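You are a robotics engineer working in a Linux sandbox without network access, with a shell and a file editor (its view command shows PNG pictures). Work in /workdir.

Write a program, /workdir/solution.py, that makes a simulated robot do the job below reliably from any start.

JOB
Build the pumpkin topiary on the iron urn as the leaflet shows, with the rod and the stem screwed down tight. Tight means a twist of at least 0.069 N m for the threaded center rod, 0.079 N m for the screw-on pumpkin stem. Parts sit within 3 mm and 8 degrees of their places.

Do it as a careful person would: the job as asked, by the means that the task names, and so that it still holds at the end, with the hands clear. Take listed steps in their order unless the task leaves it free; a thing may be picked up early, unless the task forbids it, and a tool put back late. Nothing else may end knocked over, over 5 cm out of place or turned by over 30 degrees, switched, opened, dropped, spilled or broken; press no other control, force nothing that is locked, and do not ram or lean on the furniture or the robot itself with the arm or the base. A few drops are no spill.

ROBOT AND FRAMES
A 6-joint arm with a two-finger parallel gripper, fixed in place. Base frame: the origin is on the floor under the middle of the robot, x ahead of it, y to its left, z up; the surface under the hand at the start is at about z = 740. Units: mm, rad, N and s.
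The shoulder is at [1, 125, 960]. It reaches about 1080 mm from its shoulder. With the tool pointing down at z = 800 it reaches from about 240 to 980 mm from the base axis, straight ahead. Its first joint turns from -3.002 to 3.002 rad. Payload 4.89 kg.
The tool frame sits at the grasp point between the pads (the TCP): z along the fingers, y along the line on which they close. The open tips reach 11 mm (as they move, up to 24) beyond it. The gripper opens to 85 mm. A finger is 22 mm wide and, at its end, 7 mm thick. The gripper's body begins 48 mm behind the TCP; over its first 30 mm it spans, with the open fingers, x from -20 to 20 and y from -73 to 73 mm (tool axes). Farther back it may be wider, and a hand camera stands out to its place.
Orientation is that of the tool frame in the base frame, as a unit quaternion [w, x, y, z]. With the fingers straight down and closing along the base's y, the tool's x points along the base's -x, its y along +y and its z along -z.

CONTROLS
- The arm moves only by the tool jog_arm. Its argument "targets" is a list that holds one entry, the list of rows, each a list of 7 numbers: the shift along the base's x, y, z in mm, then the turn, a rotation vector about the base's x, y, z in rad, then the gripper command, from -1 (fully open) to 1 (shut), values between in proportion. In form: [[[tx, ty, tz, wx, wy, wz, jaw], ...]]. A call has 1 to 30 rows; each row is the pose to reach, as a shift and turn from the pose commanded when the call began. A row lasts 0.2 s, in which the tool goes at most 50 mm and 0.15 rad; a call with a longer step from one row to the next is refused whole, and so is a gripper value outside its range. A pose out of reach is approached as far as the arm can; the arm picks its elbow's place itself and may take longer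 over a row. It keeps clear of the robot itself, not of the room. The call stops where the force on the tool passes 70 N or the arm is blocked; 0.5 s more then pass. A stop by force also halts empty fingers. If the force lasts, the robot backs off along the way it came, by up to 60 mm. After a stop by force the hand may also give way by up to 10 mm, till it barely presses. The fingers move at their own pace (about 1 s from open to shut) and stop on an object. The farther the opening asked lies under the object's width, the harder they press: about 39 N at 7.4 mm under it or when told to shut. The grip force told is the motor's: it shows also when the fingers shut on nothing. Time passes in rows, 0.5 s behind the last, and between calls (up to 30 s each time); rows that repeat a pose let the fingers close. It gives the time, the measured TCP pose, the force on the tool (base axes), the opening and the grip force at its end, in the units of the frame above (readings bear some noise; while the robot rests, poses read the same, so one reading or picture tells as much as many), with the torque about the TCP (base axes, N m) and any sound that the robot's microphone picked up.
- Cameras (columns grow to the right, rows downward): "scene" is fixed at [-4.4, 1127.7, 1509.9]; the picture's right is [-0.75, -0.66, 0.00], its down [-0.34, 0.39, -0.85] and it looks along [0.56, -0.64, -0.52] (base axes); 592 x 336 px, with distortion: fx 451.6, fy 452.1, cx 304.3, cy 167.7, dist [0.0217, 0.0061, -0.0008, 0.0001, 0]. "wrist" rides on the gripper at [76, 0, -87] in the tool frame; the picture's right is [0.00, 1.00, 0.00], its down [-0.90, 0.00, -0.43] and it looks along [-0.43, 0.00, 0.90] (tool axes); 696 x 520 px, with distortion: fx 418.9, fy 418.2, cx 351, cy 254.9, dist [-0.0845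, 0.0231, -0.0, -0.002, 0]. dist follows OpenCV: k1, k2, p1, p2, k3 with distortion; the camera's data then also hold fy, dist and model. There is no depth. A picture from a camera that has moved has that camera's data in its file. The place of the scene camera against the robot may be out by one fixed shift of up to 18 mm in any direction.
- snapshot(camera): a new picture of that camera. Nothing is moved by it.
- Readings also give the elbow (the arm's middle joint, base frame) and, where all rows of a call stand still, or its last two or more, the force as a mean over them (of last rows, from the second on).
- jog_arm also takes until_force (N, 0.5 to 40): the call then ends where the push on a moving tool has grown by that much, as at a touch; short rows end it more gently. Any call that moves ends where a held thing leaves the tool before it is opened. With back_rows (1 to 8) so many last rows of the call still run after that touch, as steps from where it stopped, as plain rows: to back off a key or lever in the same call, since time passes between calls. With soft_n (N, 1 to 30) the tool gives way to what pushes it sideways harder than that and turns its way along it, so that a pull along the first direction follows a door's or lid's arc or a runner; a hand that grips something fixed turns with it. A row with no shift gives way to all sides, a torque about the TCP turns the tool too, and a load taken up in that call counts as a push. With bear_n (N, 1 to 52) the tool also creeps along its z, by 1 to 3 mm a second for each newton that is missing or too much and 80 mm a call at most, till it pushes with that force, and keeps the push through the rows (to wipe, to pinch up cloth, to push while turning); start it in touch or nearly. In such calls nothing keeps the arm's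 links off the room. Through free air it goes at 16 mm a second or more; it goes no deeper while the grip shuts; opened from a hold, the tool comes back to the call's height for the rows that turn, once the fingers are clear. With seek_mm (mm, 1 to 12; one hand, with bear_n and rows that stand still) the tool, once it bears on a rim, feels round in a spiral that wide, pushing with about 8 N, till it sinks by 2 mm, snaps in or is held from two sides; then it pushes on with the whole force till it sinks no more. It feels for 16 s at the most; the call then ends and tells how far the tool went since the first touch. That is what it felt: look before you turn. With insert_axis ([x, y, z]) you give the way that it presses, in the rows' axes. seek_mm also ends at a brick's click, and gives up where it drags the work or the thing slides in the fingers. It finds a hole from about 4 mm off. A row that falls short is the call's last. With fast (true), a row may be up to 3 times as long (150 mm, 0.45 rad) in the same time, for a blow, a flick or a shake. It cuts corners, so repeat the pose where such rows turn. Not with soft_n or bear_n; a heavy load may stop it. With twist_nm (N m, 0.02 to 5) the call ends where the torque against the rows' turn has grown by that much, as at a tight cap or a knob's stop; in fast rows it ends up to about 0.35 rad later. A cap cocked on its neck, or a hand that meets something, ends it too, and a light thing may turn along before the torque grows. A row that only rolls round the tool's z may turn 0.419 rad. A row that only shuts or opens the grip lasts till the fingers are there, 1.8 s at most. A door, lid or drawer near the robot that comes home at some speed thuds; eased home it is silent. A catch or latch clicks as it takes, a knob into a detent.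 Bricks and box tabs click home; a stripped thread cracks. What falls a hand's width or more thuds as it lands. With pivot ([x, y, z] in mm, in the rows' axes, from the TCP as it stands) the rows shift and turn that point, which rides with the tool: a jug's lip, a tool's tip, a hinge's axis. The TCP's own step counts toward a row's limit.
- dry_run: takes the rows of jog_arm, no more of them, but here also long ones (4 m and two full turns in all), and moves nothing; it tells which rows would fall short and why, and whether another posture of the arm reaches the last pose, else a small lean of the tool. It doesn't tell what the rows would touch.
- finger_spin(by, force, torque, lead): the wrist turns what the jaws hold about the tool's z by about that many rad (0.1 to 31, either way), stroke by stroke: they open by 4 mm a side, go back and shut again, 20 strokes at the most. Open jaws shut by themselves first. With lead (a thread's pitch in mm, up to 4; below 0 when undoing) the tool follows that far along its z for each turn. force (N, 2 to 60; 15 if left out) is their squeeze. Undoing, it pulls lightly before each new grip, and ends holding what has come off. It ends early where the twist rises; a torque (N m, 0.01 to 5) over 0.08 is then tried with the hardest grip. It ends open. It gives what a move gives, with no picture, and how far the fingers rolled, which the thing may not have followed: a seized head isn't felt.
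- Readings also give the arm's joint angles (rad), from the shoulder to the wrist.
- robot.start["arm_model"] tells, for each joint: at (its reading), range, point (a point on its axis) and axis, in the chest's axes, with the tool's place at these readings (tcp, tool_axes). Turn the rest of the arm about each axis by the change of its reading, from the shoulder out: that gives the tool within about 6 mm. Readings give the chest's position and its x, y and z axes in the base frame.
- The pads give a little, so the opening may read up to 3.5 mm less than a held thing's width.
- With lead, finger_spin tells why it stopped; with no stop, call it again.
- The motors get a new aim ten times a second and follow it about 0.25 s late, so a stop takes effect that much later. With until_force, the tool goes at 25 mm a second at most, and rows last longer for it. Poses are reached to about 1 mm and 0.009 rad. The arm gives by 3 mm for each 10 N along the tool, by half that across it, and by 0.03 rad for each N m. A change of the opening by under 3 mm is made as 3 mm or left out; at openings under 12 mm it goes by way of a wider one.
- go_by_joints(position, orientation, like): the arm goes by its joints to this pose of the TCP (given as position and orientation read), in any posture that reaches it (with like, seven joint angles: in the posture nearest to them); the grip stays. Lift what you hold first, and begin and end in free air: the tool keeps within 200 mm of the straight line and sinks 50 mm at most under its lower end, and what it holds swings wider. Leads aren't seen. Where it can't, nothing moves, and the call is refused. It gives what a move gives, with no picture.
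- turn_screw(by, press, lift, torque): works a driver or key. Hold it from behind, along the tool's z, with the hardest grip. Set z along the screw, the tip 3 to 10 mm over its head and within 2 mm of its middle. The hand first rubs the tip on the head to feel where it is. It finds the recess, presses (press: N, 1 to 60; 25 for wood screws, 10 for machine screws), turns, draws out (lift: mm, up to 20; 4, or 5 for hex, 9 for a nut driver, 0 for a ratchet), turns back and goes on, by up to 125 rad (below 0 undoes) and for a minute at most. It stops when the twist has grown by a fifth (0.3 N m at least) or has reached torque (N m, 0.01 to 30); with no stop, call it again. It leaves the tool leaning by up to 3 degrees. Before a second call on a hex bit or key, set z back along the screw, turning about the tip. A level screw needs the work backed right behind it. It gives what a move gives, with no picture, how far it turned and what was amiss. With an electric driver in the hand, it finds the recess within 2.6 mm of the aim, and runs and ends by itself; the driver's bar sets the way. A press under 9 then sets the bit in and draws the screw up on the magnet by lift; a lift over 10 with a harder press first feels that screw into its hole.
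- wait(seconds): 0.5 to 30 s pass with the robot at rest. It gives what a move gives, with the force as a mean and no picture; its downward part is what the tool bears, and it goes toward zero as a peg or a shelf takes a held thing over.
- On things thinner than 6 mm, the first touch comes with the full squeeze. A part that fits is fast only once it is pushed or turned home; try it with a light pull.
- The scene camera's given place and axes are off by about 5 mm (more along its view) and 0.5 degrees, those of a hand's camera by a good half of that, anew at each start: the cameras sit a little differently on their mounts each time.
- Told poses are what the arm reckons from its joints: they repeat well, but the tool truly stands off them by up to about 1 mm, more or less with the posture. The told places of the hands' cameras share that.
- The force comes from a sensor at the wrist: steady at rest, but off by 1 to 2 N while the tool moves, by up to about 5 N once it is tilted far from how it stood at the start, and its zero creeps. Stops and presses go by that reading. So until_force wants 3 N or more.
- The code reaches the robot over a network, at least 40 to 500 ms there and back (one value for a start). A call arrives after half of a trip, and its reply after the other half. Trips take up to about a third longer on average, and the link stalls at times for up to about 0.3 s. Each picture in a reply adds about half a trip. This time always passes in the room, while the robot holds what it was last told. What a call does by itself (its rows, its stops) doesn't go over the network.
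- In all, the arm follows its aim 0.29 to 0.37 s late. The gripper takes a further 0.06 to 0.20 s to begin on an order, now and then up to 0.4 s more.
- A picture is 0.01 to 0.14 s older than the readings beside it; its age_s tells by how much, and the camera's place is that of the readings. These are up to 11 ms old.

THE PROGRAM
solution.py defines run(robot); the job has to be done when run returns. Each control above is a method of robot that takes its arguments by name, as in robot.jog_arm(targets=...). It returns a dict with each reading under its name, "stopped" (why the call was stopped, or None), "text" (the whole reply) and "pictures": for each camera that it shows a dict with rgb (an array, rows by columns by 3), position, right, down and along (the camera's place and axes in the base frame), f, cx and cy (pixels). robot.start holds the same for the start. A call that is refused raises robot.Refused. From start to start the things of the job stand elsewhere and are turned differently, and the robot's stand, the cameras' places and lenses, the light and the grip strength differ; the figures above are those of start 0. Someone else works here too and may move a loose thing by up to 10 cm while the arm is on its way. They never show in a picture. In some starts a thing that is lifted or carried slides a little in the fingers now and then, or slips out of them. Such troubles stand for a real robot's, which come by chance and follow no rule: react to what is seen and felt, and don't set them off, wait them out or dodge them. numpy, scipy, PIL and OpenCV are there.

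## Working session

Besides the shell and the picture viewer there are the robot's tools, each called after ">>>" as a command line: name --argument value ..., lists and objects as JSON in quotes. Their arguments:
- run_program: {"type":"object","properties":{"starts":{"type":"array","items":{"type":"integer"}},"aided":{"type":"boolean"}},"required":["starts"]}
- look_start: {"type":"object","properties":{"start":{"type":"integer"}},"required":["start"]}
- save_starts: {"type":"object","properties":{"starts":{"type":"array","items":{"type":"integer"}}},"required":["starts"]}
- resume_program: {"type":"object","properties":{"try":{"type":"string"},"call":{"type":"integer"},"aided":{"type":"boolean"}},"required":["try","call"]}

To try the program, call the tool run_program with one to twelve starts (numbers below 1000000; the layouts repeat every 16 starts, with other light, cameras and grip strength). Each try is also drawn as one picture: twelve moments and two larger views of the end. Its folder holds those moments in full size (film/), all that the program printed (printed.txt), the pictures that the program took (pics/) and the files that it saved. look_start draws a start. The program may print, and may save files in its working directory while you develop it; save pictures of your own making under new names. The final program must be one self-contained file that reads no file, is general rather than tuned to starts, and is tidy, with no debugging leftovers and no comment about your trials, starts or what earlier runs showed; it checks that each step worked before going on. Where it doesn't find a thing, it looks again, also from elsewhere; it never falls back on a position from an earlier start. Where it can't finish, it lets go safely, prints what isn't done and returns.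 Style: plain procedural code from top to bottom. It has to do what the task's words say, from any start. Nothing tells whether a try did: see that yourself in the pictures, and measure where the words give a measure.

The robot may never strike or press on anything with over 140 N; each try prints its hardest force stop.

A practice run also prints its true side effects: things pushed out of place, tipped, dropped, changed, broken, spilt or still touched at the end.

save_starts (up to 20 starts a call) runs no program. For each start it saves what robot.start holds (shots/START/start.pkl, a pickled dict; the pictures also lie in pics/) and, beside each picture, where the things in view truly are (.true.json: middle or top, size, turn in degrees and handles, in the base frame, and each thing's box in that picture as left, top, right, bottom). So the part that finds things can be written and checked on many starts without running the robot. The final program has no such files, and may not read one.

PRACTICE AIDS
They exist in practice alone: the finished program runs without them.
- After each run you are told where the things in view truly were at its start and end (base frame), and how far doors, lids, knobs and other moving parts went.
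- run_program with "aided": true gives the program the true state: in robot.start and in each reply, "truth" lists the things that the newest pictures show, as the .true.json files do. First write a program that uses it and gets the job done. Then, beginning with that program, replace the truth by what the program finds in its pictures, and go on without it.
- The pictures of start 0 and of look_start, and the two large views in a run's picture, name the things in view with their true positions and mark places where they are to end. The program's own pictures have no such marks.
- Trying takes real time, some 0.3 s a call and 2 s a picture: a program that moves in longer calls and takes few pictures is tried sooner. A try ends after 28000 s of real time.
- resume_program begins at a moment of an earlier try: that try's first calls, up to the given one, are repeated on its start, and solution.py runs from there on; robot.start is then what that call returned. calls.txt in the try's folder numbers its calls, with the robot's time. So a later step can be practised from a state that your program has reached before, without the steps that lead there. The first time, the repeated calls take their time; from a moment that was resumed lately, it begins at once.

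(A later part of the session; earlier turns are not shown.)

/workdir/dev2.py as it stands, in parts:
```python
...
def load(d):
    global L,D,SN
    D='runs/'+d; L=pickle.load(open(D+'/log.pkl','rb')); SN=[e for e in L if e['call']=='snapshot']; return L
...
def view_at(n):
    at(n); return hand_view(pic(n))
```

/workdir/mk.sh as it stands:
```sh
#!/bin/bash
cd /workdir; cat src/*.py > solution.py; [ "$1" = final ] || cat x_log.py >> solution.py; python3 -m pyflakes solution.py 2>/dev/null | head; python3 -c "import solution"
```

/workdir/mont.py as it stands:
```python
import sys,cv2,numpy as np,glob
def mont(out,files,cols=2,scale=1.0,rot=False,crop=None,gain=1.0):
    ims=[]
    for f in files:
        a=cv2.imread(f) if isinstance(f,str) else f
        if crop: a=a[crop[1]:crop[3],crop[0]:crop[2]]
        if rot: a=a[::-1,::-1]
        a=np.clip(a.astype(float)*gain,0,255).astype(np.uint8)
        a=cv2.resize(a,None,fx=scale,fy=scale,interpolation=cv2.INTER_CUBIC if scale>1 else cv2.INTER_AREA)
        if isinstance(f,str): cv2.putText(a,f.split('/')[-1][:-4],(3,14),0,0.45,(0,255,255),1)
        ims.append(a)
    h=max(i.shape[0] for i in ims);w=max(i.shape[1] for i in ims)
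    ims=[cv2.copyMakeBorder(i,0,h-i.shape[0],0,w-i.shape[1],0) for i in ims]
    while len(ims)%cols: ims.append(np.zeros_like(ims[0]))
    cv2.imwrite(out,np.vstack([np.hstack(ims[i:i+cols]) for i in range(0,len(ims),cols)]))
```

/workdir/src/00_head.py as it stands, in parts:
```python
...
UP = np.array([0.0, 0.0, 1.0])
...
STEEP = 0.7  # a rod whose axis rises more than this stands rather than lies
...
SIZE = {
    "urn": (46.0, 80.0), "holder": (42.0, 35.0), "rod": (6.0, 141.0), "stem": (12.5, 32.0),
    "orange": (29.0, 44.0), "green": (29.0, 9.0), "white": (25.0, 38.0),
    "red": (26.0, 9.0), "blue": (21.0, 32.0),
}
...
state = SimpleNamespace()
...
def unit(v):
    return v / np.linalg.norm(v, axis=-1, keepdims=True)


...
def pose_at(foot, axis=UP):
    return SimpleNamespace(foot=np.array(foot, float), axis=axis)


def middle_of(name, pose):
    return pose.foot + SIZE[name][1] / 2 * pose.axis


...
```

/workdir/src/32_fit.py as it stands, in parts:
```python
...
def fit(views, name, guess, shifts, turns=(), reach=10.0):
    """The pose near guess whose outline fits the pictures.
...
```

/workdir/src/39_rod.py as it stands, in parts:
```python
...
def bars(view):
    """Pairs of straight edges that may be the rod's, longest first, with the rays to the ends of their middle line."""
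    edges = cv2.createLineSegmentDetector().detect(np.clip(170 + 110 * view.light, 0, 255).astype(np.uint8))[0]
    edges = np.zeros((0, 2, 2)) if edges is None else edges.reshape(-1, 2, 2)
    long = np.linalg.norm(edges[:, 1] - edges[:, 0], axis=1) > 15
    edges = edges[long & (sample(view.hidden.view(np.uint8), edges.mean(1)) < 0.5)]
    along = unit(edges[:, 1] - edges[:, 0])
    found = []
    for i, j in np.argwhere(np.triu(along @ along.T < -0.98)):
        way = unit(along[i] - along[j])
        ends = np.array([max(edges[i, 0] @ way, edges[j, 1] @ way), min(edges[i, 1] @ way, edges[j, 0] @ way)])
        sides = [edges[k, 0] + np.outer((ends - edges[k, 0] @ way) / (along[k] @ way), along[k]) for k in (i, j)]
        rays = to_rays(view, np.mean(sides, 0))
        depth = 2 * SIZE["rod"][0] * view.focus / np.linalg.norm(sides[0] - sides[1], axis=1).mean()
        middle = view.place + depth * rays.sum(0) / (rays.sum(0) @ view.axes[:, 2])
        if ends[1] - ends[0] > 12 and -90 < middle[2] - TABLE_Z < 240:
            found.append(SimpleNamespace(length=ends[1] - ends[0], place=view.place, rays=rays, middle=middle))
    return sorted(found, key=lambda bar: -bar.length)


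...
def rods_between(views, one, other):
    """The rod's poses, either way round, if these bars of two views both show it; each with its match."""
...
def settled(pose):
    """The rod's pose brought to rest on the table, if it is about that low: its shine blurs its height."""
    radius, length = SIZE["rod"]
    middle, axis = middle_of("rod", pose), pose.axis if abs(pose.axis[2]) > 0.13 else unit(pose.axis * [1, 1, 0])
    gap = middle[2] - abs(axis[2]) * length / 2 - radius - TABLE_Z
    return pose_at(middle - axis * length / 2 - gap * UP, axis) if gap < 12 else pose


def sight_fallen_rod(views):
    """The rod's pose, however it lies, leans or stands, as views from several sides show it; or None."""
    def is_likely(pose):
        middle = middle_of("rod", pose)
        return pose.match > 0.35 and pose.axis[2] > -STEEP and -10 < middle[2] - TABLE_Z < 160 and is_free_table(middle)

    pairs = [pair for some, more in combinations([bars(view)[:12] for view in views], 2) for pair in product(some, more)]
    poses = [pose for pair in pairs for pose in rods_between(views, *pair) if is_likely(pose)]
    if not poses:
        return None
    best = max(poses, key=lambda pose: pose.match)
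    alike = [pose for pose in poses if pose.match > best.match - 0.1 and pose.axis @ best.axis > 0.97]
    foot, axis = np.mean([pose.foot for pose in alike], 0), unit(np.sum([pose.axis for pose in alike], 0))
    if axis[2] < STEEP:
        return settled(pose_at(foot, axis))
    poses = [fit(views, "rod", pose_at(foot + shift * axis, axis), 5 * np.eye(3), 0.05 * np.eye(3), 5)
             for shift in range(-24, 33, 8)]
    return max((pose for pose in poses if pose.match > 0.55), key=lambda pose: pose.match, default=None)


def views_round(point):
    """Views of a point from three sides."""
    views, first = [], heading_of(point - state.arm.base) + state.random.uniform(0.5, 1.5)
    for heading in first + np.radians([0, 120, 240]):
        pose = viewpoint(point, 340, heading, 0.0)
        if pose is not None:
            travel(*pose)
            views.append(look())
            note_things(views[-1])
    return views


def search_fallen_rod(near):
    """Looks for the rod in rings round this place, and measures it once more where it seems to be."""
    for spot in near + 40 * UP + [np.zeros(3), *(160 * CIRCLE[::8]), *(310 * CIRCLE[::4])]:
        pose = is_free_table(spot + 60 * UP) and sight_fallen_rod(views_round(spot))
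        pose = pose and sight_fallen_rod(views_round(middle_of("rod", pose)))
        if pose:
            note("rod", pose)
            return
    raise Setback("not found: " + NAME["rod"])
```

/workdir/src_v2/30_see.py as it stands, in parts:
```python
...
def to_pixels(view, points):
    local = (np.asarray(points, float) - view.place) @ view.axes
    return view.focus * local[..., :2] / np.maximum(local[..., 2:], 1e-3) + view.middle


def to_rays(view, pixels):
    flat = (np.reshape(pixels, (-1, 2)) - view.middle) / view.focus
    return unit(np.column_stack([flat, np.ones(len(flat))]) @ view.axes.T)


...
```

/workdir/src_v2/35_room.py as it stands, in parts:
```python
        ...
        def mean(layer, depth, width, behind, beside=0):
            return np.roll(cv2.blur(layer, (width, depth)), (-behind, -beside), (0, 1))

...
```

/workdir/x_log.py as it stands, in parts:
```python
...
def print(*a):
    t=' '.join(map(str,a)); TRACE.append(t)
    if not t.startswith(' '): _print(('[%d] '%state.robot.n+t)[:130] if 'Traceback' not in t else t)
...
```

```bash
cd /workdir && cat src/30_see.py src/32_fit.py src/35_room.py
```

```text
# ---------------------------------------------------------------- pictures

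def to_pixels(view, points):
    local = (np.asarray(points, float) - view.place) @ view.axes
    return view.focus * local[..., :2] / np.maximum(local[..., 2:], 1e-3) + view.middle


def to_rays(view, pixels):
    flat = (np.reshape(pixels, (-1, 2)) - view.middle) / view.focus
    return unit(np.column_stack([flat, np.ones(len(flat))]) @ view.axes.T)


def to_level(view, pixels, z):
    """Where the rays through these pixels meet the level z."""
    rays = to_rays(view, pixels)
    return view.place + rays * ((z - view.place[2]) / np.minimum(rays[:, 2:], -1e-3))


def sample(image, pixels, outside=0.0):
    return map_coordinates(image, [pixels[..., 1], pixels[..., 0]], order=1, cval=outside, output=float)


def disc(radius):
    return cv2.getStructuringElement(cv2.MORPH_ELLIPSE, (2 * int(radius) + 1,) * 2)


def table_tint(red, blue, light):
    """The table's tint: the greenest of the tints that fill a good part of the picture."""
    lit = (light > np.percentile(light, 90) - 0.7) & (blue > -0.4)
    counts, red_edges, blue_edges = np.histogram2d(red[lit], blue[lit], 100, [(-0.5, 0.5)] * 2)
    counts = cv2.GaussianBlur(counts, (0, 0), 1.2)
    peaks = np.argwhere((counts == cv2.dilate(counts, np.ones((5, 5)))) & (counts > 0.15 * counts.max()))
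    i, j = peaks[np.argmin(peaks[:, 0])]
    return red_edges[i] + 0.005, blue_edges[j] + 0.005


def make_view(picture, tint=None):
    """A picture without distortion, its camera, and each pixel's redness, blueness and lightness.

    All three are logarithms, taken against the table, so light and colour cast cancel.
    """
    view = SimpleNamespace(focus=picture["f"], middle=np.array([picture["cx"], picture["cy"]]))
    view.place = np.array(picture["position"], float)
    view.axes = np.column_stack([picture["right"], picture["down"], picture["along"]])
    lens, ideal = (np.array([[view.focus, 0, picture["cx"]], [0, fy, picture["cy"]], [0, 0, 1.0]])
                   for fy in (picture["fy"], view.focus))
    maps = cv2.initUndistortRectifyMap(lens, np.array(picture["dist"], float), None, ideal,
                                       picture["rgb"].shape[1::-1], cv2.CV_32FC1)
    view.rgb = cv2.remap(picture["rgb"].astype(np.float32), *maps, cv2.INTER_LINEAR, borderMode=cv2.BORDER_REPLICATE)
    logs = np.log(cv2.GaussianBlur(view.rgb, (0, 0), 0.8) + 8)
    red, blue, light = logs[..., 0] - logs[..., 1], logs[..., 2] - logs[..., 1], logs[..., 1]
    view.tint = tint or table_tint(red, blue, light)
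    view.red, view.blue = red - view.tint[0], blue - view.tint[1]
    alike = (np.abs(view.red) < 0.045) & (np.abs(view.blue) < 0.08) & (light > np.percentile(light, 90) - 1.0)
    view.light = light - (np.median(light[alike]) if alike.mean() > 0.02 else np.percentile(light, 80))
    view.table = cv2.medianBlur((alike & (view.light > -0.6)).astype(np.uint8), 5)
    view.hidden = np.zeros(light.shape, bool)
    return view


def colour_mask(view, name):
    red, blue, light = view.red, view.blue, view.light
    if name in ("orange", "red"):
        mask = red > 0.42
    elif name in ("green", "urn"):
        mask = (blue < -0.28) & (red < 0.14)
    elif name == "blue":
        mask = blue > 0.2
    elif name == "white":
        mask = (red > 0.06) & (red < 0.18) & (blue > -0.1) & (blue < 0.15) & (light > -0.6)
    elif name == "holder":
        mask = (red > 0.18) & (red < 0.42) & (blue < -0.12) & (light > -0.6)
    else:
        mask = (red > 0.15) & (red < 0.5) & (blue < -0.08) & (light < -0.55)
    return cv2.morphologyEx((mask & ~view.hidden).astype(np.uint8), cv2.MORPH_OPEN, disc(1))


# For each thing: redness and blueness, the height of its coloured part, and that part's
# area seen from above and from the side.
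LOOKS = {
    "urn": (0.04, -0.52, 72, 5500, 0), "holder": (0.26, -0.23, 28, 3600, 1500),
    "orange": (0.68, -0.44, 22, 2500, 2000), "green": (-0.14, -0.55, 5, 2200, 400),
    "white": (0.11, 0.03, 19, 1850, 1500), "red": (1.04, -0.17, 5, 1750, 350),
    "blue": (-0.04, 0.42, 16, 1300, 1050), "stem": (0.27, -0.17, 11, 560, 480),
}


def blobs(view, name):
    """Patches of this thing's colour and size that lie on the table, best first."""
    red, blue, height, top_area, side_area = LOOKS[name]
    count, labels, stats, _ = cv2.connectedComponentsWithStats(colour_mask(view, name))
    found = []
    for label in 1 + np.flatnonzero(stats[1:, cv2.CC_STAT_AREA] >= 12):
        left, top, width, depth = stats[label, :4]
        pixels = np.argwhere(labels[top:top + depth, left:left + width] == label)[:, ::-1] + [left, top]
        hull = cv2.convexHull(pixels.astype(np.int32))[:, 0]
        moments = cv2.moments(hull)
        if moments["m00"] == 0:
            continue
        point = to_level(view, np.array([moments["m10"], moments["m01"]]) / moments["m00"], TABLE_Z + height)[0]
        sight = point - view.place
        scale, steep = sight @ view.axes[:, 2] / view.focus, -unit(sight)[2]
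        area = (moments["m00"] + (width + depth) * 0.8) * scale ** 2 * (unit(sight) @ view.axes[:, 2])
        flat = name in ("urn", "holder", "green", "red")
        expected = (top_area * steep + side_area * np.sqrt(1 - steep ** 2) if flat
                    else side_area + (top_area - side_area) * steep ** 2)
        size = area / max(expected, 1.0)
        at = pixels[:, 1], pixels[:, 0]
        tint_miss = np.hypot((np.median(view.red[at]) - red) / 0.08, (np.median(view.blue[at]) - blue) / 0.12)
        if not (0.35 < size < 1.7 and tint_miss < (3.5 if red > 0.5 else 1.8) and scale * view.focus < 2500):
            continue
        distance = cv2.distanceTransform(cv2.fillConvexPoly(np.ones(labels.shape, np.uint8), hull, 0), cv2.DIST_L2, 3)
        gap = max(14 if name == "urn" else 5, 2 * scale)
        band = (np.abs(distance * scale - gap - 6) < max(6, scale)) & ~view.hidden
        around = view.table[band].mean() if band.any() else 0.0
        if around > 0.3:
            found.append(SimpleNamespace(point=point, pixels=pixels, size=size, around=around,
                                         score=around - abs(np.log(size)) - 0.1 * tint_miss))
    return sorted(found, key=lambda blob: -blob.score)


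# ---------------------------------------------------------------- fitting outlines

def barrel(radius, height):
    return [[(height * s, radius * r) for low, r in ((0.0, 0.5), (0.07, 0.79), (0.2, 0.92), (0.4, 0.98))
             for s in (low, 1 - low)]]


# Each thing's shape as convex pieces, each given by its rings (height, radius).
# Of the urn only the moss counts; of the rod in its holder, what sticks out.
ROD_TOP, ROD_STUD = [(127.3, 5.9), (130.5, 3.8)], [(130.5, 2.9), (139.2, 2.9), (140.6, 2.0)]
SHAPE = {
    "urn": [[(71.0, 40.8)]],
    "rod": [[(0, 5.9), *ROD_TOP], ROD_STUD], "stored rod": [[(30, 6.1), *ROD_TOP], ROD_STUD],
    "stem": [[(0, 12.3), (4, 10.8)], [(4, 10.8), (9, 9.0)], [(9, 9.0), (16, 8.1)], [(16, 8.1), (31, 7.6)]],
    "orange": barrel(29, 44), "white": barrel(25.3, 38), "blue": barrel(21, 32),
    "green": [[(0, 21), (3, 28.4), (5, 28.4), (9, 21)]], "red": [[(0, 20), (3, 25.5), (5, 25.5), (9, 20)]],
}
MOUTH = {"orange": [[(44, 8.4)]], "white": [[(38, 8.6)]], "blue": [[(31.7, 8.4)]]}  # the rim of a pumpkin's hole
CIRCLE = level(np.arange(48) * np.pi / 24)
ALONG_TABLE = [[20.0, 0, 0], [0, 20.0, 0]]


def ramp(values, low, high):
    return np.clip((values - low) / (high - low), 0, 1)


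def likeness(view, name):
    """How well each pixel has the thing's colour, from 0 to 1."""
    red, blue, light = view.red, view.blue, view.light
    if name in ("orange", "red"):
        return ramp(red, 0.15, 0.6)
    if name in ("green", "urn"):
        return ramp(blue, -0.08, -0.45) * ramp(red, 0.35, 0.2)
    if name == "blue":
        return ramp(blue, 0.0, 0.3)
    if name == "white":
        overexposed = view.rgb[..., 0] > np.maximum(248, view.rgb[..., 1] - 2)
        return np.maximum(ramp(red, 0.01, 0.09), overexposed) * ramp(light, -1.0, -0.4) * ramp(blue, -0.2, -0.08)
    return ramp(red, 0.05, 0.25) * ramp(light, 0.3, -0.3)


def outline(view, rings, pose):
    """The corners of a piece's outline in the picture, and the outward normals of its sides."""
    across = unit(np.cross(pose.axis, [0.6, -0.48, 0.64]))
    circle = CIRCLE @ [across, np.cross(pose.axis, across), pose.axis]
    pixels = to_pixels(view, np.vstack([pose.foot + s * pose.axis + r * circle for s, r in rings]))
    corners = pixels[cv2.convexHull(pixels.astype(np.float32), returnPoints=False)[:, 0]]
    sides = np.roll(corners, -1, 0) - corners
    return corners, unit(sides[:, ::-1] * [1, -1])


def outside(view, pieces, pose, pixels):
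    """How far, in pixels, these pixels lie outside the shape's outline."""
    return np.min([(pixels @ normals.T - dot(corners, normals)).max(1)
                   for corners, normals in (outline(view, rings, pose) for rings in pieces)], 0)


def cover(view, outlines, margin=0):
    """The pixels within any of these convex outlines."""
    mask = np.zeros(view.hidden.shape, np.uint8)
    for corners in outlines:
        cv2.fillConvexPoly(mask, cv2.convexHull(np.clip(corners, -3000, 3000).round().astype(np.int32)), 1)
    return cv2.dilate(mask, disc(margin)) > 0


def silhouette(view, name, pose, margin=0):
    return cover(view, [outline(view, rings, pose)[0] for rings in SHAPE[name]], margin)


def without(view, masks):
    """The view with these parts of it left out."""
    return SimpleNamespace(**vars(view) | {"hidden": np.any([view.hidden, *masks], 0)})


def find_edges(view, signal, pieces, pose, reach):
    """Pixels within reach of the outline where the signal falls off outward.

    A signal of several channels may change either way. Also gives how many points of the
    outline were in sight, and how many there are.
    """
    points, normals = [], []
    for rings in pieces:
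        corners, side_normals = outline(view, rings, pose)
        closed = np.vstack([corners, corners[:1]])
        along = np.concatenate([[0], np.cumsum(np.linalg.norm(np.diff(closed, axis=0), axis=1))])
        marks = np.linspace(0, along[-1], int(np.clip(along[-1] / 2, 40, 300)), endpoint=False)
        points.append(np.column_stack([np.interp(marks, along, values) for values in closed.T]))
        normals.append(side_normals[np.searchsorted(along, marks, "right") - 1])
    points, normals = np.vstack(points), np.vstack(normals)
    outer = outside(view, pieces, pose, points + normals) > 0.5
    in_sight = outer & (sample(view.hidden.view(np.uint8), points, 1.0) < 0.5)
    offsets = np.arange(-reach - 2, reach + 2.1, 0.5)
    paths = points[in_sight, None] + offsets[:, None] * normals[in_sight, None]
    falls = [-2 * gaussian_filter1d(sample(channel, paths, np.nan), 1.5, axis=1, order=1) for channel in signal]
    fall = np.nan_to_num(falls[0] if len(falls) == 1 else np.linalg.norm(falls, axis=0))
    fall *= sample(view.hidden.view(np.uint8), paths) < 0.5
    best = np.argmax(fall * np.exp(-0.5 * (offsets / reach) ** 2), 1)
    peak = fall[np.arange(len(best)), best]
    weights = np.maximum(fall - 0.6 * peak[:, None], 0) * (np.abs(np.arange(len(offsets)) - best[:, None]) < 5)
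    found = peak > 0.04
    pixels = (weights[found, :, None] * paths[found]).sum(1) / weights[found].sum(1)[:, None]
    return SimpleNamespace(pixels=pixels, in_sight=in_sight.sum(), total=outer.sum())


def edge_signals(view, name, pose, mm, fine):
    """Each outline of the thing, with the signal that falls off across it and the way that blur shifts it."""
    if "rod" in name or (name == "stem" and fine):
        return [(view, SHAPE[name], np.moveaxis(view.rgb, 2, 0) / np.percentile(view.rgb[::4, ::4], 75), 0.7)]
    alike = likeness(view, name)
    if name not in MOUTH or unit(view.place - pose.foot - SIZE[name][1] * pose.axis) @ pose.axis < 0.3:
        return [(view, SHAPE[name], [alike], 0.7)]
    hole = ramp(cv2.dilate(view.light, disc(2.5 / mm)) - view.light, 0.05, 0.4) if name == "white" else -alike
    return [(view, SHAPE[name], [alike], 0.7), (view, MOUTH[name], [hole], -0.7)]


def fit(views, name, guess, shifts, turns=(), reach=10.0):
    """The pose near guess whose outline fits the pictures.

    The rows of shifts and turns are the ways in which it may differ, each as long as is likely.
    The result tells which share of the outline is in sight, and which share of that is matched.
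    """
    ways = np.array([[*shift, 0, 0, 0] for shift in shifts] + [[0, 0, 0, *turn] for turn in turns] + [[0] * 6])
    half = SHAPE[name][-1][-1][0] / 2 if name not in STACK else SIZE[name][1] / 2
    mm = np.mean([np.linalg.norm(guess.foot + half * guess.axis - view.place) / view.focus for view in views])
    rough = max(0.8, (1.0 if name in STACK else 0.3) / mm)  # lobes and leaves make an outline rough

    def posed(amounts):
        change = amounts @ ways
        axis = turn_matrix(change[3:]) @ guess.axis
        return pose_at(guess.foot + change[:3] + half * (guess.axis - axis), axis)

    def misses(amounts):  # the last amount is the blur that widens or narrows the whole outline
        pose = posed(amounts)
        return [(outside(view, pieces, pose, found.pixels) - amounts[-1] * blur) / rough
                for (view, pieces, _, blur), found in zip(signals, edges)]

    amounts, nudges = np.zeros(len(ways)), 0.01 * np.eye(len(ways))
    for stage, band in enumerate((reach, reach / 2, min(reach / 2, 3.0 if name in STACK else 1.5))):
        band = max(band / mm, 3.0)
        signals = [signal for view in views for signal in edge_signals(view, name, guess, mm, stage == 2)]
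        edges = [find_edges(view, signal, pieces, posed(amounts), band) for view, pieces, signal, _ in signals]
        for _ in range(4):
            miss = np.concatenate(misses(amounts))
            slope = np.array([np.concatenate(misses(amounts + nudge)) - miss for nudge in nudges]) / 0.01
            weights = 40 / max(len(miss), 40) / (1 + (miss / max(1.0, band / rough / 4)) ** 2)
            amounts -= np.linalg.solve(slope * weights @ slope.T + np.eye(len(ways)), slope * weights @ miss + amounts)
    pose = posed(amounts)
    pose.edges = edges[0].pixels
    pose.seen = edges[0].in_sight / max(edges[0].total, 1)
    pose.match = np.mean([(np.abs(miss) < 2).sum() / max(found.in_sight, 10) for miss, found in zip(misses(amounts), edges)])
    return pose


# ---------------------------------------------------------------- the room

CELL = 5.0
GRID = np.stack(np.meshgrid(*[np.arange(-1400, 1400, CELL)] * 2, [TABLE_Z], indexing="ij"), -1)[:, :, 0]


def note_table(view):
    """Adds what the view shows of the table top to the map; the walls lie outside of it."""
    count, labels, stats, _ = cv2.connectedComponentsWithStats(cv2.morphologyEx(view.table, cv2.MORPH_OPEN, disc(3)))
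    if count < 2:
        return
    table = labels == 1 + np.argmax(stats[1:, cv2.CC_STAT_AREA])
    paper = colour_mask(view, "white")
    pixels = to_pixels(view, GRID)
    facing = unit(GRID - view.place) @ view.axes[:, 2] > 0.6
    state.table_map |= facing & (sample(table.astype(np.uint8), pixels) > 0.5)
    state.paper_map |= facing & (sample(paper, pixels) > 0.5)
    outline = cv2.convexHull(GRID[state.table_map][:, :2].astype(np.float32))[:, 0]
    state.room = ConvexHull(np.vstack([outline, state.start_room])).equations
    state.table_edges = ConvexHull(outline).equations


def find_leaflet():
    """The middle of the leaflet's lower edge and the way it leans back, or None.

    That edge is as long as the leaflet is wide, with paper behind it and bare table
    before it and at both ends.
    """
    table = state.table_map.astype(np.float32)
    paper = (state.paper_map & ~state.table_map).astype(np.float32)
    size, half = len(table), int(LEAFLET_WIDTH / 2 / CELL)
    best, best_score = None, 2.2
    for degrees in np.arange(0, 360, 1.5):
        back = level(np.radians(degrees))
        side = np.cross(UP, back)
        warp = np.array([[side[1], back[1], 0], [side[0], back[0], 0]])
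        warp[:, 2] = (size / 2) * (1 - warp[:, :2].sum(1))
        bare, white = (cv2.warpAffine(layer, warp, (size, size), flags=cv2.INTER_LINEAR | cv2.WARP_INVERSE_MAP)
                       for layer in (table, paper))

        def mean(layer, depth, width, behind, beside=0):
            return np.roll(cv2.blur(layer, (width, depth)), (-behind, -beside), (0, 1))

        ends = mean(bare, 9, 5, 4, half + 3) + mean(bare, 9, 5, 4, -half - 3)
        score = mean(bare, 5, 2 * half + 1, -3) + mean(white - bare, 5, 2 * half + 1, 2) + ends / 2
        row, column = np.unravel_index(np.argmax(score), score.shape)
        if score[row, column] > best_score:
            best_score = score[row, column]
            best = on_table(CELL * ((row - 0.5 - size / 2) * back + (column - size / 2) * side)), back
    return best


def viewpoint(point, distance, heading=None, tilt=np.radians(17), sight=np.radians(17)):
    """A tool pose, or None, whose camera sees the point from that far, sight off the fingers' line.

    Heading and tilt are wishes; where tilt equals sight, the camera is straight over the point.
    """
    headings, tilts = (a.ravel() for a in np.meshgrid(HEADINGS[::2], np.radians(np.arange(-42, 49, 6))))
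    R = lean(headings, tilts)
    p = point - R @ (CAMERA_MOUNT + distance * np.array([-np.sin(sight), 0, np.cos(sight)]))
    gap, cost = rate_poses([p], R, present_hand())
    cost = cost + 40 * np.abs(tilts - tilt) + np.where(gap > 26, 0, np.inf)
    if heading is not None:
        cost += 40 * np.abs(np.sin((headings - heading) / 2))
    best = np.argmin(cost)
    return (p[best], R[best]) if np.isfinite(cost[best]) else None
```

```bash
cd /workdir && cat src/38_look.py; cat dev2.py t_rod.py x_log.py x_drop2.py
```

```text
# ---------------------------------------------------------------- finding the things

# The height of a part's middle when it lies on its side, and how its top end dips.
LYING = {"stem": (10.1, 0.137), "rod": (6.0, 0.0), "orange": (29.0, 0.0), "white": (25.0, 0.0), "blue": (21.0, 0.0)}
STORED_HEIGHT = 5.0  # of the rod's foot in its holder


def place_camera(view, mount):
    """Sets the hand camera where it truly sits: mount is its offset from the TCP and its twist."""
    view.place = view.tcp + view.told_axes @ mount[:3]
    view.axes = view.told_axes @ turn_matrix(mount[3:] / 100)
    return view


def hand_view(picture):
    """A picture of the hand camera as a view, with what the fingers hide."""
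    view = make_view(picture, state.tint)
    view.tcp, R = tool_pose()
    view.told_axes = view.axes
    place_camera(view, state.mount)
    half, tip = state.reply["opening"] / 2, tip_reach(state.reply["opening"])
    pad = [(x, y, z) for x in (-11, 11) for y in (half, half + 8) for z in (tip, tip - 38)]
    links = [(x, y, z) for x in (-12, 12) for y, z in ((half + 2, tip - 25), (half + 13, tip - 23), (half + 2, -45))]
    levers = [(x, y, z) for x in (-14, 14) for y, z in ((half + 4, tip - 40), (half + 32, tip - 40), (72, -62), (half + 4, -62))]
    view.hidden = cover(view, [to_pixels(view, view.tcp + np.multiply(piece, [1, side, 1]) @ R.T)
                               for piece in (pad, links, levers) for side in (-1, 1)], 3)
    return view


def look():
    return hand_view(state.robot.snapshot(camera="wrist")["pictures"]["wrist"])


def lying_pose(name, point, heading):
    rise, dip = LYING[name]
    axis = np.cos(dip) * level(heading) - np.sin(dip) * UP
    return pose_at(on_table(point, rise) - SIZE[name][1] / 2 * axis, axis)


def fit_on_table(view, name, guess, reach=10.0):
    return fit([view], name, guess, ALONG_TABLE, [] if is_upright(guess) else [0.4 * UP], reach)


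def resting_guesses(view, name, blob):
    """The part standing at the blob, and lying there in the ways that cover the blob best."""
    guesses = [pose_at(on_table(blob.point))]
    if name not in LYING:
        return guesses

    def stray(pose):
        middle = np.vstack([outline(view, rings, pose)[0] for rings in SHAPE[name]])
        moments = cv2.moments(cv2.convexHull(middle.astype(np.float32)))
        shift = np.array([moments["m10"], moments["m01"]]) / moments["m00"] - to_pixels(view, blob.point)
        return np.abs(outside(view, SHAPE[name], pose, rim + shift)).mean()

    rim = cv2.convexHull(blob.pixels.astype(np.int32))[:, 0]
    lying = [lying_pose(name, blob.point, heading) for heading in HEADINGS[::3]]
    if name in MOUTH:  # both ends are alike: call the nearer one the top
        lying = [pose for pose in lying if pose.axis @ (view.place - blob.point) >= 0]
    return guesses + sorted(lying, key=stray)[:7 if name in MOUTH and name in state.handled else 1]


def is_free_table(point):
    edges = state.table_edges
    return (edges[:, :2] @ point[:2] + edges[:, 2]).max() < 20 and (state.leaflet is None or leaflet_gap(point) > 5)


def sight_stored_rod(view):
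    """The rod's pose in its holder as this view shows it, or None."""
    holder = sight(view, "holder") or state.things.get("holder")
    if holder is None:
        return None
    feet = holder.foot + STORED_HEIGHT * UP + [np.zeros(3), *(7 * CIRCLE[::12])]
    pose = max((fit([view], "stored rod", pose_at(foot), ALONG_TABLE, reach=6) for foot in feet), key=lambda p: p.match)
    return pose if pose.match > 0.75 and pose.seen > 0.7 else None


def sight_rod(view):
    """The rod's pose in its holder, or where it was found after a fall; None if the view doesn't show it there."""
    if "rod" not in state.handled:
        return sight_stored_rod(view)
    if "rod" in state.things:
        pose = fit([view], "rod", state.things["rod"], np.eye(3)[:2], reach=4)
        if pose.match > 0.4:
            return pose
    return None


def is_overturned(view, name, pose):
    """Whether a collar lies upside down: its hole has a countersink, with a sharp rim, on the underside only."""
    shifts = np.arange(-2, 2.1, 0.25)
    middles = pose.foot + [(x, y, SIZE[name][1]) for x in shifts for y in shifts]
    light = np.log(view.rgb.max(-1) + 5)
    rings = [sample(light, to_pixels(view, middles[:, None] + radius * CIRCLE)) for radius in (7.2, 7.9, 8.7, 9.5)]
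    inner, rim, outer = np.diff(rings, axis=0)
    sharpness = np.percentile(rim - np.maximum(np.maximum(inner, outer), 0), 60, axis=1).max()
    return unit(view.place - pose.foot)[2] > 0.8 and sharpness > 0.055


def sight(view, name):
    """The thing's pose on the table as this view shows it, or None."""
    if name == "rod":
        return sight_rod(view)
    if name in state.handled and "urn" in state.things:  # it may have fallen next to something of its colour
        bowl = cover(view, [outline(view, [(35, 25), (70, 47), (77, 47)], state.things["urn"])[0]])
        others = [other for other in PARTS if other != name and other in state.things]
        view = without(view, [bowl] + [silhouette(view, other, state.things[other], 1) for other in others])
    found = [blob for blob in blobs(view, name) if is_free_table(on_table(blob.point, 5))][:3]
    if name == "holder":
        return next((pose_at(on_table(blob.point)) for blob in found if blob.size > 0.65 and blob.around > 0.45), None)
    poses = [fit_on_table(view, name, guess) for blob in found for guess in resting_guesses(view, name, blob)]
    clear = [pose for pose in poses if pose.match > (0.72 if name == "stem" else 0.62) and pose.seen > 0.6]
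    rough = [pose for pose in poses if pose.match > 0.35 and pose.seen > 0.35 and may_lean(name, pose)]
    return max(clear or rough, key=lambda pose: pose.match + 0.1 * (is_upright(pose) and name in MOUTH), default=None)


def seat_of(name):
    return state.things["urn"].foot + SEAT_HEIGHT[name] * UP


def note(name, pose):
    """Notes where a thing is; what is mounted goes with the urn, and the holder with the rod."""
    state.things[name] = pose
    if name == "urn":
        state.things.update({part: pose_at(seat_of(part)) for part in state.mounted})
    if name == "rod" and name not in state.handled:
        state.things["holder"] = pose_at(on_table(pose.foot))


def loose_things():
    busy = state.mounted + ([state.held.name] if state.held else [])
    return [name for name in ("urn", "holder", *PARTS) if name not in busy]


def note_things(view):
    """Notes the loose things that the view shows for the first time, or in a new place."""
    for name in loose_things():
        pose, known = sight(view, name), state.things.get(name)
        if pose and (known is None or np.linalg.norm(middle_of(name, pose) - middle_of(name, known)) > 15):
            note(name, pose)


def shown(view):
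    """The cells of the table that the view shows well."""
    blocked = view.hidden.copy()
    for name, thing in state.things.items():
        if name in ("urn", "holder") or name in state.mounted:
            radius, height = SIZE[name]
            blocked |= cover(view, [outline(view, [(0, radius), (height, radius)], thing)[0]])
    free = cv2.erode((~blocked).view(np.uint8), disc(14), borderValue=0)
    sights = GRID - view.place
    return (sample(free, to_pixels(view, GRID)) > 0.5) & (unit(sights)[..., 2] < -0.6) & (sights @ view.axes[:, 2] > 0)


def scene_hints():
    """Where the fixed camera sees the things, roughly."""
    view = make_view(state.robot.snapshot(camera="scene")["pictures"]["scene"])
    note_table(view)
    found = {name: [blob.point for blob in blobs(view, name) if is_free_table(on_table(blob.point, 5))] for name in LOOKS}
    return {name: on_table(points[0]) for name, points in found.items() if points}


def search(names, near):
    """Looks over the table, outward from near, until these things and the leaflet are found."""
    unseen, untried = np.ones((2, *GRID.shape[:2]), bool)
    in_reach = np.linalg.norm(GRID[..., :2] - state.arm.base[:2], axis=-1) < 1150
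    for _ in range(24):
        missing = [name for name in names if name not in state.things]
        if not missing and state.leaflet is not None:
            return
        edges = state.table_edges
        table = in_reach & ((GRID[..., :2] @ edges[:, :2].T + edges[:, 2]).max(-1) < -10)
        if state.leaflet is not None:
            table &= leaflet_gap(GRID + 5 * UP) > 0
        if (unseen & untried & table).sum() < 100:
            unseen[:], untried[:] = True, True
        distance = np.linalg.norm(GRID - near, axis=-1)
        worth = cv2.blur((unseen & table) * np.exp(-distance / 200), (41, 41))
        point = GRID[np.unravel_index(np.argmax(worth * untried), worth.shape)]
        untried &= np.linalg.norm(GRID - point, axis=-1) > 80
        pose = viewpoint(point, 450)
        if pose is None:
            continue
        travel(*pose)
        view = look()
        if not state.held:
            state.tint = view.tint
            note_table(view)
            state.leaflet = state.leaflet or find_leaflet()
        note_things(view)
        unseen &= ~shown(view)
    missing = [NAME[name] for name in names if name not in state.things] + ["leaflet"] * (state.leaflet is None)
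    if missing:
        raise Setback("not found: " + ", ".join(missing))


def survey():
    """Maps the table and finds the leaflet and all things."""
    hints = scene_hints()
    middle = np.median(list(hints.values()), 0) if hints else on_table(tool_pose()[0])
    search(list(SIZE), middle)


def calibrate():
    """Finds how the hand camera sits on its mount, from views of the moss from all sides."""
    def misses(values, views):
        moss = pose_at(values[6:])
        return [outside(place_camera(view, values[:6]), SHAPE["urn"], moss, view.edges) for view in views]

    for _ in range(3):
        views = []
        for turn, tilt, distance in ((60, 0, 180), (180, 0, 300), (180, 0, 180), (300, 0, 180), (300, 42, 200), (200, 30, 320)):
            moss = seat_of("rod")
            heading = heading_of(moss - state.arm.base) + np.radians(turn)
            pose = viewpoint(moss, distance, heading, np.radians(tilt), np.radians(29))
            if pose is None:
                continue
            travel(*pose)
            view = look()
            urn = fit_on_table(view, "urn", state.things["urn"])
            if urn.match < 0.6:
                find_urn(view)
                break
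            view.edges = urn.edges
            views.append(view)
        else:
            start = np.concatenate([state.mount, state.things["urn"].foot])
            likely = np.array([4, 4, 4, 0.7, 0.7, 0.7, 10, 10, 0.3])
            values = least_squares(lambda x: np.concatenate([*misses(x, views), 3 * (x - start) / likely]),
                                   start, loss="soft_l1", f_scale=0.7).x
            if len(views) > 3 and max(np.median(np.abs(miss)) for miss in misses(values, views)) < 1.0:
                state.mount = values[:6]
                note("urn", pose_at(on_table(values[6:])))
                return
    raise Setback("the hand camera's views don't agree")


def find_urn(view):
    """Measures the urn's place anew, looks for it if it has gone, and tells how far it has moved."""
    before = state.things["urn"]
    in_front = [silhouette(view, name, state.things[name], 2) for name in state.mounted]
    if state.held:
        in_front.append(silhouette(view, state.held.name, held_pose(), 5))
    urn = fit_on_table(without(view, in_front), "urn", before, 6)
    if urn.seen < 0.3:
        return 0.0
    if urn.match < 0.55:
        for name in ("urn", *state.mounted):
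            del state.things[name]
        note_things(view)
        search(["urn"], before.foot)
        return np.inf
    moved = np.linalg.norm(urn.foot - before.foot)
    note("urn", urn if moved > 2.5 else pose_at((urn.foot + before.foot) / 2))
    return moved


def look_at_urn(heading=None, tilt=np.radians(20)):
    """A view of the urn from above, past what the hand holds, once the urn stands still in it."""
    for _ in range(4):
        pose = viewpoint(seat_of("rod"), 330 if state.mounted else 290, heading, tilt, np.radians(9))
        if pose is None:
            raise Setback("no view of the urn")
        travel(*pose)
        view = look()
        if find_urn(view) < 8:
            return view
    raise Setback("the urn keeps moving")


import sys,pickle,glob,time,json
exec(''.join(open(f).read() for f in sorted(glob.glob('src/*.py'))))
from mont import mont
from PIL import Image
np.set_printoptions(precision=2,suppress=True,linewidth=200)
NS=SimpleNamespace
src=open('dev.py').read(); exec(src[src.index('KEY='):src.index('state.table_edges=')]); exec(src[src.rindex('def draw'):])
def load(d):
    global L,D,SN
    D='runs/'+d; L=pickle.load(open(D+'/log.pkl','rb')); SN=[e for e in L if e['call']=='snapshot']; return L
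def at(n):
    """state as at the last snapshot up to call n, readings of call n"""
    e=[e for e in SN if e['n']<=n][-1]; state.handled=set(); vars(state).update(pickle.loads(e["state"]))
    r=[x for x in L if x['n']<=n and 'position' in x]; state.reply=r[-1] if r else e['reply']; return e
def pic(n):
    e=L[n-1]; (c,p),=e['pic'].items(); f=sorted(glob.glob(D+'/pics/*.png'))
    f=[x for x in f if not x.split('/')[-1].startswith('000')]
    return dict(p,rgb=np.array(Image.open(f[SN.index(e)-len(SN)]).convert('RGB')))
def view_at(n):
    at(n); return hand_view(pic(n))
exec(open('dev2.py').read())
from multiprocessing import Pool
def job(d):
    load(d[5:]); out=[]; R=[e for e in SN if 'search_fallen_rod' in e['stack']]; G=[]
    for e in R:
        if G and len(G[-1])<3 and e['n']-G[-1][-1]<6: G[-1].append(e['n'])
        else: G.append([e['n']])
    for ns in G:
        t=[t for n in ns for t in L[n-1]['truth'] if 'threaded' in t['name']]
        vs=[view_at(n) for n in ns]; t0=time.time(); p=sight_fallen_rod(vs); t0=time.time()-t0
        if not t: out.append('%d:(%s)'%(ns[-1],p)); continue
        t=t[0]
        if p is None: out.append('%d:NONE(t%d)'%(ns[-1],t['tilt'])); continue
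        e=middle_of('rod',p)-t['centre']; dt=np.degrees(np.arccos(p.axis[2]))-t['tilt']
        out.append(('%d:t%d%s%+.0f'%(ns[-1],t['tilt'],str(e.round().astype(int).tolist()).replace(' ',''),dt) if np.abs(e).max()>4.5 or abs(dt)>4 else 't%d'%t['tilt']))
    return d[5:]+' '+' '.join(out)
with Pool(2) as P: print('\n'.join(P.map(job,sorted(glob.glob(sys.argv[1])))))


# ================= development only
import pickle, traceback
LOG=[]
TRACE=[]
_print=print
def print(*a):
    t=' '.join(map(str,a)); TRACE.append(t)
    if not t.startswith(' '): _print(('[%d] '%state.robot.n+t)[:130] if 'Traceback' not in t else t)
KEY={'urn':'cast','holder':'holder','rod':'threaded','orange':'orange','green':'green','white':'white','red':'red leaf','blue':'blue','stem':'stem'}
np.set_printoptions(precision=2,suppress=True,linewidth=200)
class Spy:
    def __init__(s,r): s.r=r; s.start=r.start; s.Refused=r.Refused; s.n=0; s.truth=None
    def __getattr__(s,name):
        f=getattr(s.r,name)
        def g(**k):
            r=f(**k); s.n+=1; s.truth=r.get('truth')
            e={a:b for a,b in r.items() if a not in('pictures','text')}; e['call']=name; e['n']=s.n; e['opts']={a:b for a,b in k.items() if a!='targets'}
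            if name=='snapshot':
                e['pic']={c:{a:b for a,b in p.items() if a!='rgb'} for c,p in r['pictures'].items()}
                e['state']=pickle.dumps({a:b for a,b in vars(state).items() if a not in('robot','table_map','paper_map','reply')})
                e['reply']={a:b for a,b in state.reply.items() if a not in('pictures','text','truth')}
                e['stack']=[x.name for x in traceback.extract_stack()[-5:-1]]
            elif r.get('stopped'): print('      [%d] t%.0f'%(s.n,r['t']),r['stopped'].replace('the force on the tool changed by as much as was asked','TOUCH').split(';')[0][:110],r['position'],'F',r['contact_force'],'T',r['ft_torque'][2])
            if r.get('sound') or 'sound' in r.get('text',''): print('      [%d] SOUND'%s.n,[l for l in r['text'].split('\n') if 'sound' in l])
            LOG.append(e); return r
        return g
def tru(name):
    for t in state.robot.truth or []:
        if KEY[name] in t['name']: return t
def vs(name,pose):
    t=tru(name)
    return '' if not t or pose is None else 'err %s tilt %s'%(middle_of(name,pose)-t['centre'],t['tilt'])
def wrap(fname,post):
    f=globals()[fname]
    def g(*a,**k):
        try: r=f(*a,**k)
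        except Exception as e:
            print('  [%d] %s raised %r'%(state.robot.n,fname,e)); raise
        print('  [%d] t%.0f %s'%(state.robot.n,state.reply['t'],fname),str(post(r,*a)).replace('np.float64','').replace('array','')); return r
    globals()[fname]=g
def hd(R): return 'None' if R is None else 'h%.0f t%.0f'%(np.degrees(heading_of(np.cross(R[:,1],-UP))),np.degrees(np.arctan2(R[2,0],-R[2,2])))
wrap('survey',lambda r:{n:p.foot.round().tolist() for n,p in state.things.items()}|{'leaflet':state.leaflet})
wrap('search',lambda r,names,near:(names,near))
wrap('calibrate',lambda r:(state.mount,state.things['urn'].foot,vs('urn',state.things['urn'])))
wrap('take',lambda r,n,R:(n,r,hd(R),state.reply['opening'],state.held and (state.held.foot,state.held.axis)))
wrap('check_hold',lambda r,v:(round(r,1),state.held.foot-state.held.taken.foot,state.held.axis,vs(state.held.name,held_pose())))
wrap('find_urn',lambda r,v:(round(r,1),state.things['urn'].foot,vs('urn',state.things['urn'])))
wrap('sight_again',lambda r,n:(n,r and (middle_of(n,r),r.axis,getattr(r,'match',None),vs(n,r))))
wrap('pull_clear',lambda r,n:n)
wrap('put_down',lambda r:hd(tool_pose()[1]))
wrap('carry_over',lambda r,n:(n,hd(r)))
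wrap('choose_stroke',lambda r,n,p:np.degrees(r))
wrap('creep',lambda r,n,ax,room,rest:(round(state.turned,2),rest,r))
wrap('mount',lambda r,n:(n,getattr(state,'turned',0),'=========='))
_rel=release
def release():
    if state.held and 'urn' in state.things: print('     foot over seat',held_pose().foot-seat_of(state.held.name))
    _rel()
_run=run
def run(robot):
    try: _run(Spy(robot))
    except Exception: print(traceback.format_exc())
    finally: pickle.dump(LOG,open('log.pkl','wb')); open('trace.txt','w').write('\n'.join(TRACE)+'\n')
wrap('sight_fallen_rod',lambda r,v:(len(v),r and (middle_of('rod',r),r.axis,np.float64(getattr(r,'match',0)),vs('rod',r))))

# dev: repeated drops along real carry paths
_rng=np.random.default_rng(); _plan={'left':None}
_send=send
def send(rows,**o):
    if state.held and _plan['left'] is not None and not o:
        k=_plan['left']
        if k<=len(rows):
            _plan['left']=None
            jaw=float(np.clip(1-2*(GRIP[state.held.name][0]+25)/85.2,-1,1))
            t=[[*map(float,s),*map(float,w),jaw if i>=k-3 else 1.0] for i,(s,w) in enumerate(rows[:k])] or [[0,0,0,0,0,0,jaw]]
            state.robot.jog_arm(targets=[t+t[-1:]]); state.reply=state.robot.jog_arm(targets=[[[0,0,0,0,0,0,1.0]]])
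            state.reply=state.robot.wait(seconds=2); look(); t=tru(state.held.name)
            print('  DROP',state.held.name,k,state.reply['position'],t and (t['centre'],t['tilt'],'from urn %.0f'%np.linalg.norm(np.subtract(t['centre'],state.things['urn'].foot)[:2]))); return 'dropped'
        _plan['left']-=len(rows)
    return _send(rows,**o)
def _get(name):
    if name not in state.things and not state.held: look_for_lost(name)
    if name not in state.mounted and not state.held: fetch(name)
def _attempt(step,*a):
    try: step(*a)
    except (Setback,state.robot.Refused) as s:
        print((' ' if 'dropped' in str(s) else '')+f'setback: {s}'); return False
    return True
def _try(step,*a):
    for _ in range(3):
        if _attempt(step,*a): return True
        _attempt(recover)
    return False
def _cycle(name,home):
    R=choose_mounting(name,state.held)
    try: travel(home+65*UP-R@state.held.foot,R)
    except Setback: pass
    _plan['left']=int(_rng.choice([0,0,1,1,2,2,3,3,4,4,5,6,7,8,9,10,11,12]))
    carry_over(name)
def screw_tight(name): pass
def _run(robot):
    begin(robot); persist(survey); persist(calibrate)
    for name in PARTS[1:]: persist(clear_the_way,name)
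    homes={n:on_table(state.things[n].foot) for n in PARTS}
    for name in PARTS:
        for k in range(COUNTS[name]):
            if not _try(_get,name): print('LOST',name); return
            if name in state.mounted: break
            if not _attempt(_cycle,name,homes[name]): _attempt(recover)
            _plan['left']=None
        if not any(COUNTS[n] for n in PARTS[PARTS.index(name)+1:]):
            print('END',_try(_get,name)); return
        if not _try(mount,name): print('LOST',name); return
```

```bash
cd /workdir && cat > /tmp/a.py <<'E'
exec(open('dev2.py').read())
ims=[]
for d,n in (('034_start61',310),('034_start66',208)):
    load(d)
    ns=[e['n'] for e in SN if 'search_fallen_rod' in e['stack'] and e['n']<=n][-6:]
    print(d,ns)
    for grp in (ns[:3],ns[3:]):
        vs=[view_at(k) for k in grp]
        t=[t for k in grp for t in L[k-1]['truth'] if 'threaded' in t['name']][0]
        print(t['centre'],t['tilt'], state.things['urn'].foot)
        pairs = [pair for some, more in combinations([bars(view)[:12] for view in vs], 2) for pair in product(some, more)]
        print([len(bars(v)) for v in vs])
        poses=[p for pair in pairs for p in rods_between(vs,*pair)]
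        for p in sorted(poses,key=lambda p:-p.match)[:4]: print('  ',middle_of('rod',p),p.axis,round(p.match,2))
        tp=pose_at(np.array(t['centre'])-70.5*UP)
        f=fit(vs,'rod',tp,5*np.eye(3),0.05*np.eye(3),5); print('  fit from truth',middle_of('rod',f),f.axis,f.match)
        for v in vs:
            c=to_pixels(v,t['centre']).astype(int); im=np.pad(v.rgb,((200,200),(200,200),(0,0)))[c[1]+200-110:c[1]+200+110,c[0]+200-110:c[0]+200+110]
            ims.append(im.astype(np.uint8))
Image.fromarray(np.vstack([np.hstack(ims[:6]),np.hstack(ims[6:])])).save('v/a.png')
E
python3 /tmp/a.py
```

```text
034_start61 [294, 297, 300, 304, 307, 310]
[655.0, 444.0, 882.0] 0 [679.09 434.05 740.  ]
[8, 10, 3]
   [654.72 443.51 869.5 ] [-0.   -0.01  1.  ] 0.61
   [654.72 443.53 866.5 ] [ 0.    0.01 -1.  ] 0.61
   [654.75 443.39 869.64] [-0.  0.  1.] 0.61
   [654.6  443.39 862.38] [-0.01 -0.   -1.  ] 0.61
  fit from truth [654.62 443.42 882.47] [0. 0. 1.] 0.8421306702239765
[655.0, 444.0, 882.0] 0 [679.09 434.05 740.  ]
[6, 5, 0]
   [890.19 355.49 768.87] [ 0.25 -0.87 -0.43] 0.29
   [890.19 355.49 768.87] [-0.25  0.87  0.43] 0.28
   [897.33 347.86 755.6 ] [-0.21  0.9   0.37] 0.27
   [893.9  362.32 761.52] [ 0.21 -0.9  -0.37] 0.26
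  fit from truth [654.48 443.52 884.18] [-0.  0.  1.] 0.7623066104078763
034_start66 [192, 195, 198, 202, 205, 208]
[708.0, -301.0, 882.0] 0 [ 719.28 -321.23  740.  ]
[6, 11, 4]
   [ 707.73 -299.83  866.09] [ 0. -0.  1.] 0.62
   [ 708.01 -300.7   865.76] [0. 0. 1.] 0.61
   [ 708.   -300.7   864.76] [-0. -0. -1.] 0.61
   [ 707.06 -300.53  865.72] [0.01 0.   1.  ] 0.6
  fit from truth [ 707.79 -300.26  882.31] [ 0. -0.  1.] 0.8598226459235251
[708.0, -301.0, 882.0] 0 [ 719.28 -321.23  740.  ]
[8, 6, 1]
   [ 834.19 -484.42  751.53] [0.4  0.84 0.37] 0.24
   [ 828.94 -495.28  746.69] [-0.4  -0.84 -0.37] 0.23
   [ 828.69 -489.59  752.58] [0.58 0.8  0.14] 0.21
   [ 820.59 -500.83  750.57] [-0.58 -0.8  -0.14] 0.18
  fit from truth [ 707.76 -300.05  882.44] [0. 0. 1.] 0.8287447257383965
```

View /workdir/v/a.png

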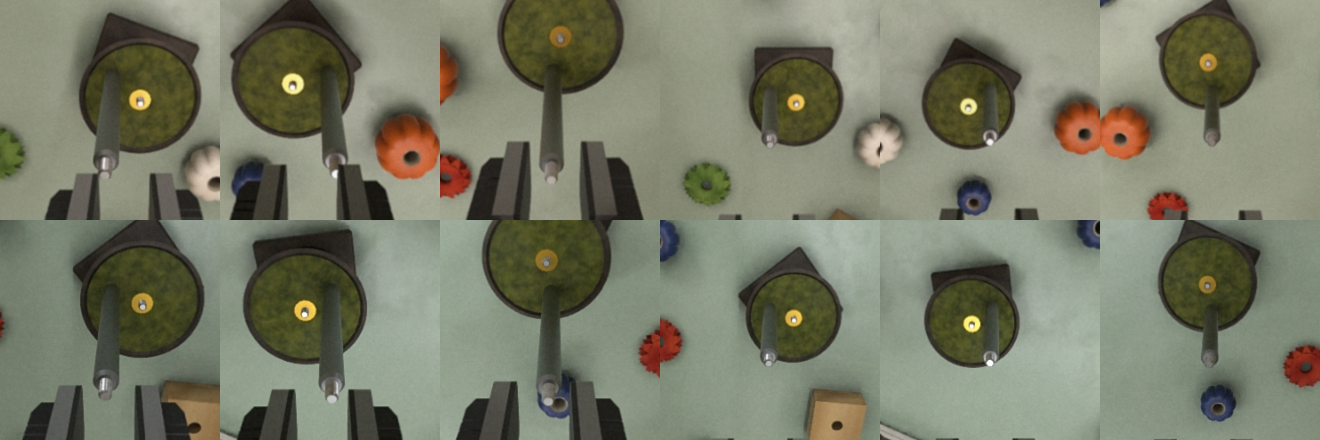

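```bash
cd /workdir && cat ed.py && cat > /tmp/e.py <<'E'
from ed import *
f='src/39_rod.py'
s=open(f).read()
s=s.replace('''        rays = to_rays(view, np.mean(sides, 0))
        depth = 2 * SIZE["rod"][0] * view.focus / np.linalg.norm(sides[0] - sides[1], axis=1).mean()
''','''        rays, width = to_rays(view, np.mean(sides, 0)), np.linalg.norm(sides[0] - sides[1], axis=1).mean()
        depth = 2 * SIZE["rod"][0] * view.focus / max(width, 1.0)
''')
s=s.replace('''def sight_fallen_rod(views):''','''def fit_standing_rod(views, guess):
    """The pose near this guess of a rod that stands, or None; the guess may be well out along the rod."""
    guesses = [pose_at(guess.foot + shift * guess.axis, guess.axis) for shift in range(-24, 33, 8)]
    poses = [fit(views, "rod", pose, 5 * np.eye(3), 0.05 * np.eye(3), 5) for pose in guesses]
    return max((pose for pose in poses if pose.match > 0.55), key=lambda pose: pose.match, default=None)


def sight_fallen_rod(views):''')
a=s.index('    foot, axis = np.mean([pose.foot'); b=s.index('def views_round')
s=s[:a]+'''    pose = pose_at(np.mean([pose.foot for pose in alike], 0), unit(np.sum([pose.axis for pose in alike], 0)))
    return settled(pose) if pose.axis[2] < STEEP else fit_standing_rod(views, pose)


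'''+s[b:]
s=s.replace('''        pose = pose and sight_fallen_rod(views_round(middle_of("rod", pose)))
        if pose:
''','''        if pose:
            views = views_round(middle_of("rod", pose))
            pose = sight_fallen_rod(views) or (pose.axis[2] > STEEP and fit_standing_rod(views, pose))
        if pose:
''')
open(f,'w').write(s)
E
PYTHONPATH=. python3 /tmp/e.py && ./mk.sh && awk 'length>120{print FILENAME": "FNR": "length}' src/*.py
```

```text
def sub(f,a,b):
    f='src/'+f if not f.startswith('x_') else f
    s=open(f).read(); assert s.count(a)==1,(f,a,s.count(a)); open(f,'w').write(s.replace(a,b))
def repl(f,name,new):
    """replace top-level def name by new text"""
    import re
    f='src/'+f; s=open(f).read()
    m=re.search(r'^def %s\(.*?(?=^\S|\Z)'%name,s[:],re.S|re.M)
    i=s.index('def %s('%name) if s.startswith('def %s('%name) else s.index('\ndef %s('%name)+1
    m=re.search(r'\n\n\n(?=\S)',s[i:]); j=i+m.start() if m else len(s.rstrip('\n'))
    open(f,'w').write(s[:i]+new.strip('\n')+s[j:] if new.strip() else s[:i]+s[j:].lstrip('\n'))
src/20_plan.py: 101: 124
src/32_fit.py: 150: 125
src/38_look.py: 24: 129
src/38_look.py: 159: 122
src/38_look.py: 212: 128
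src/39_rod.py: 29: 121
src/39_rod.py: 76: 121
src/50_handle.py: 240: 132
src/50_handle.py: 246: 126
src/50_handle.py: 283: 133
src/60_build.py: 270: 130
```

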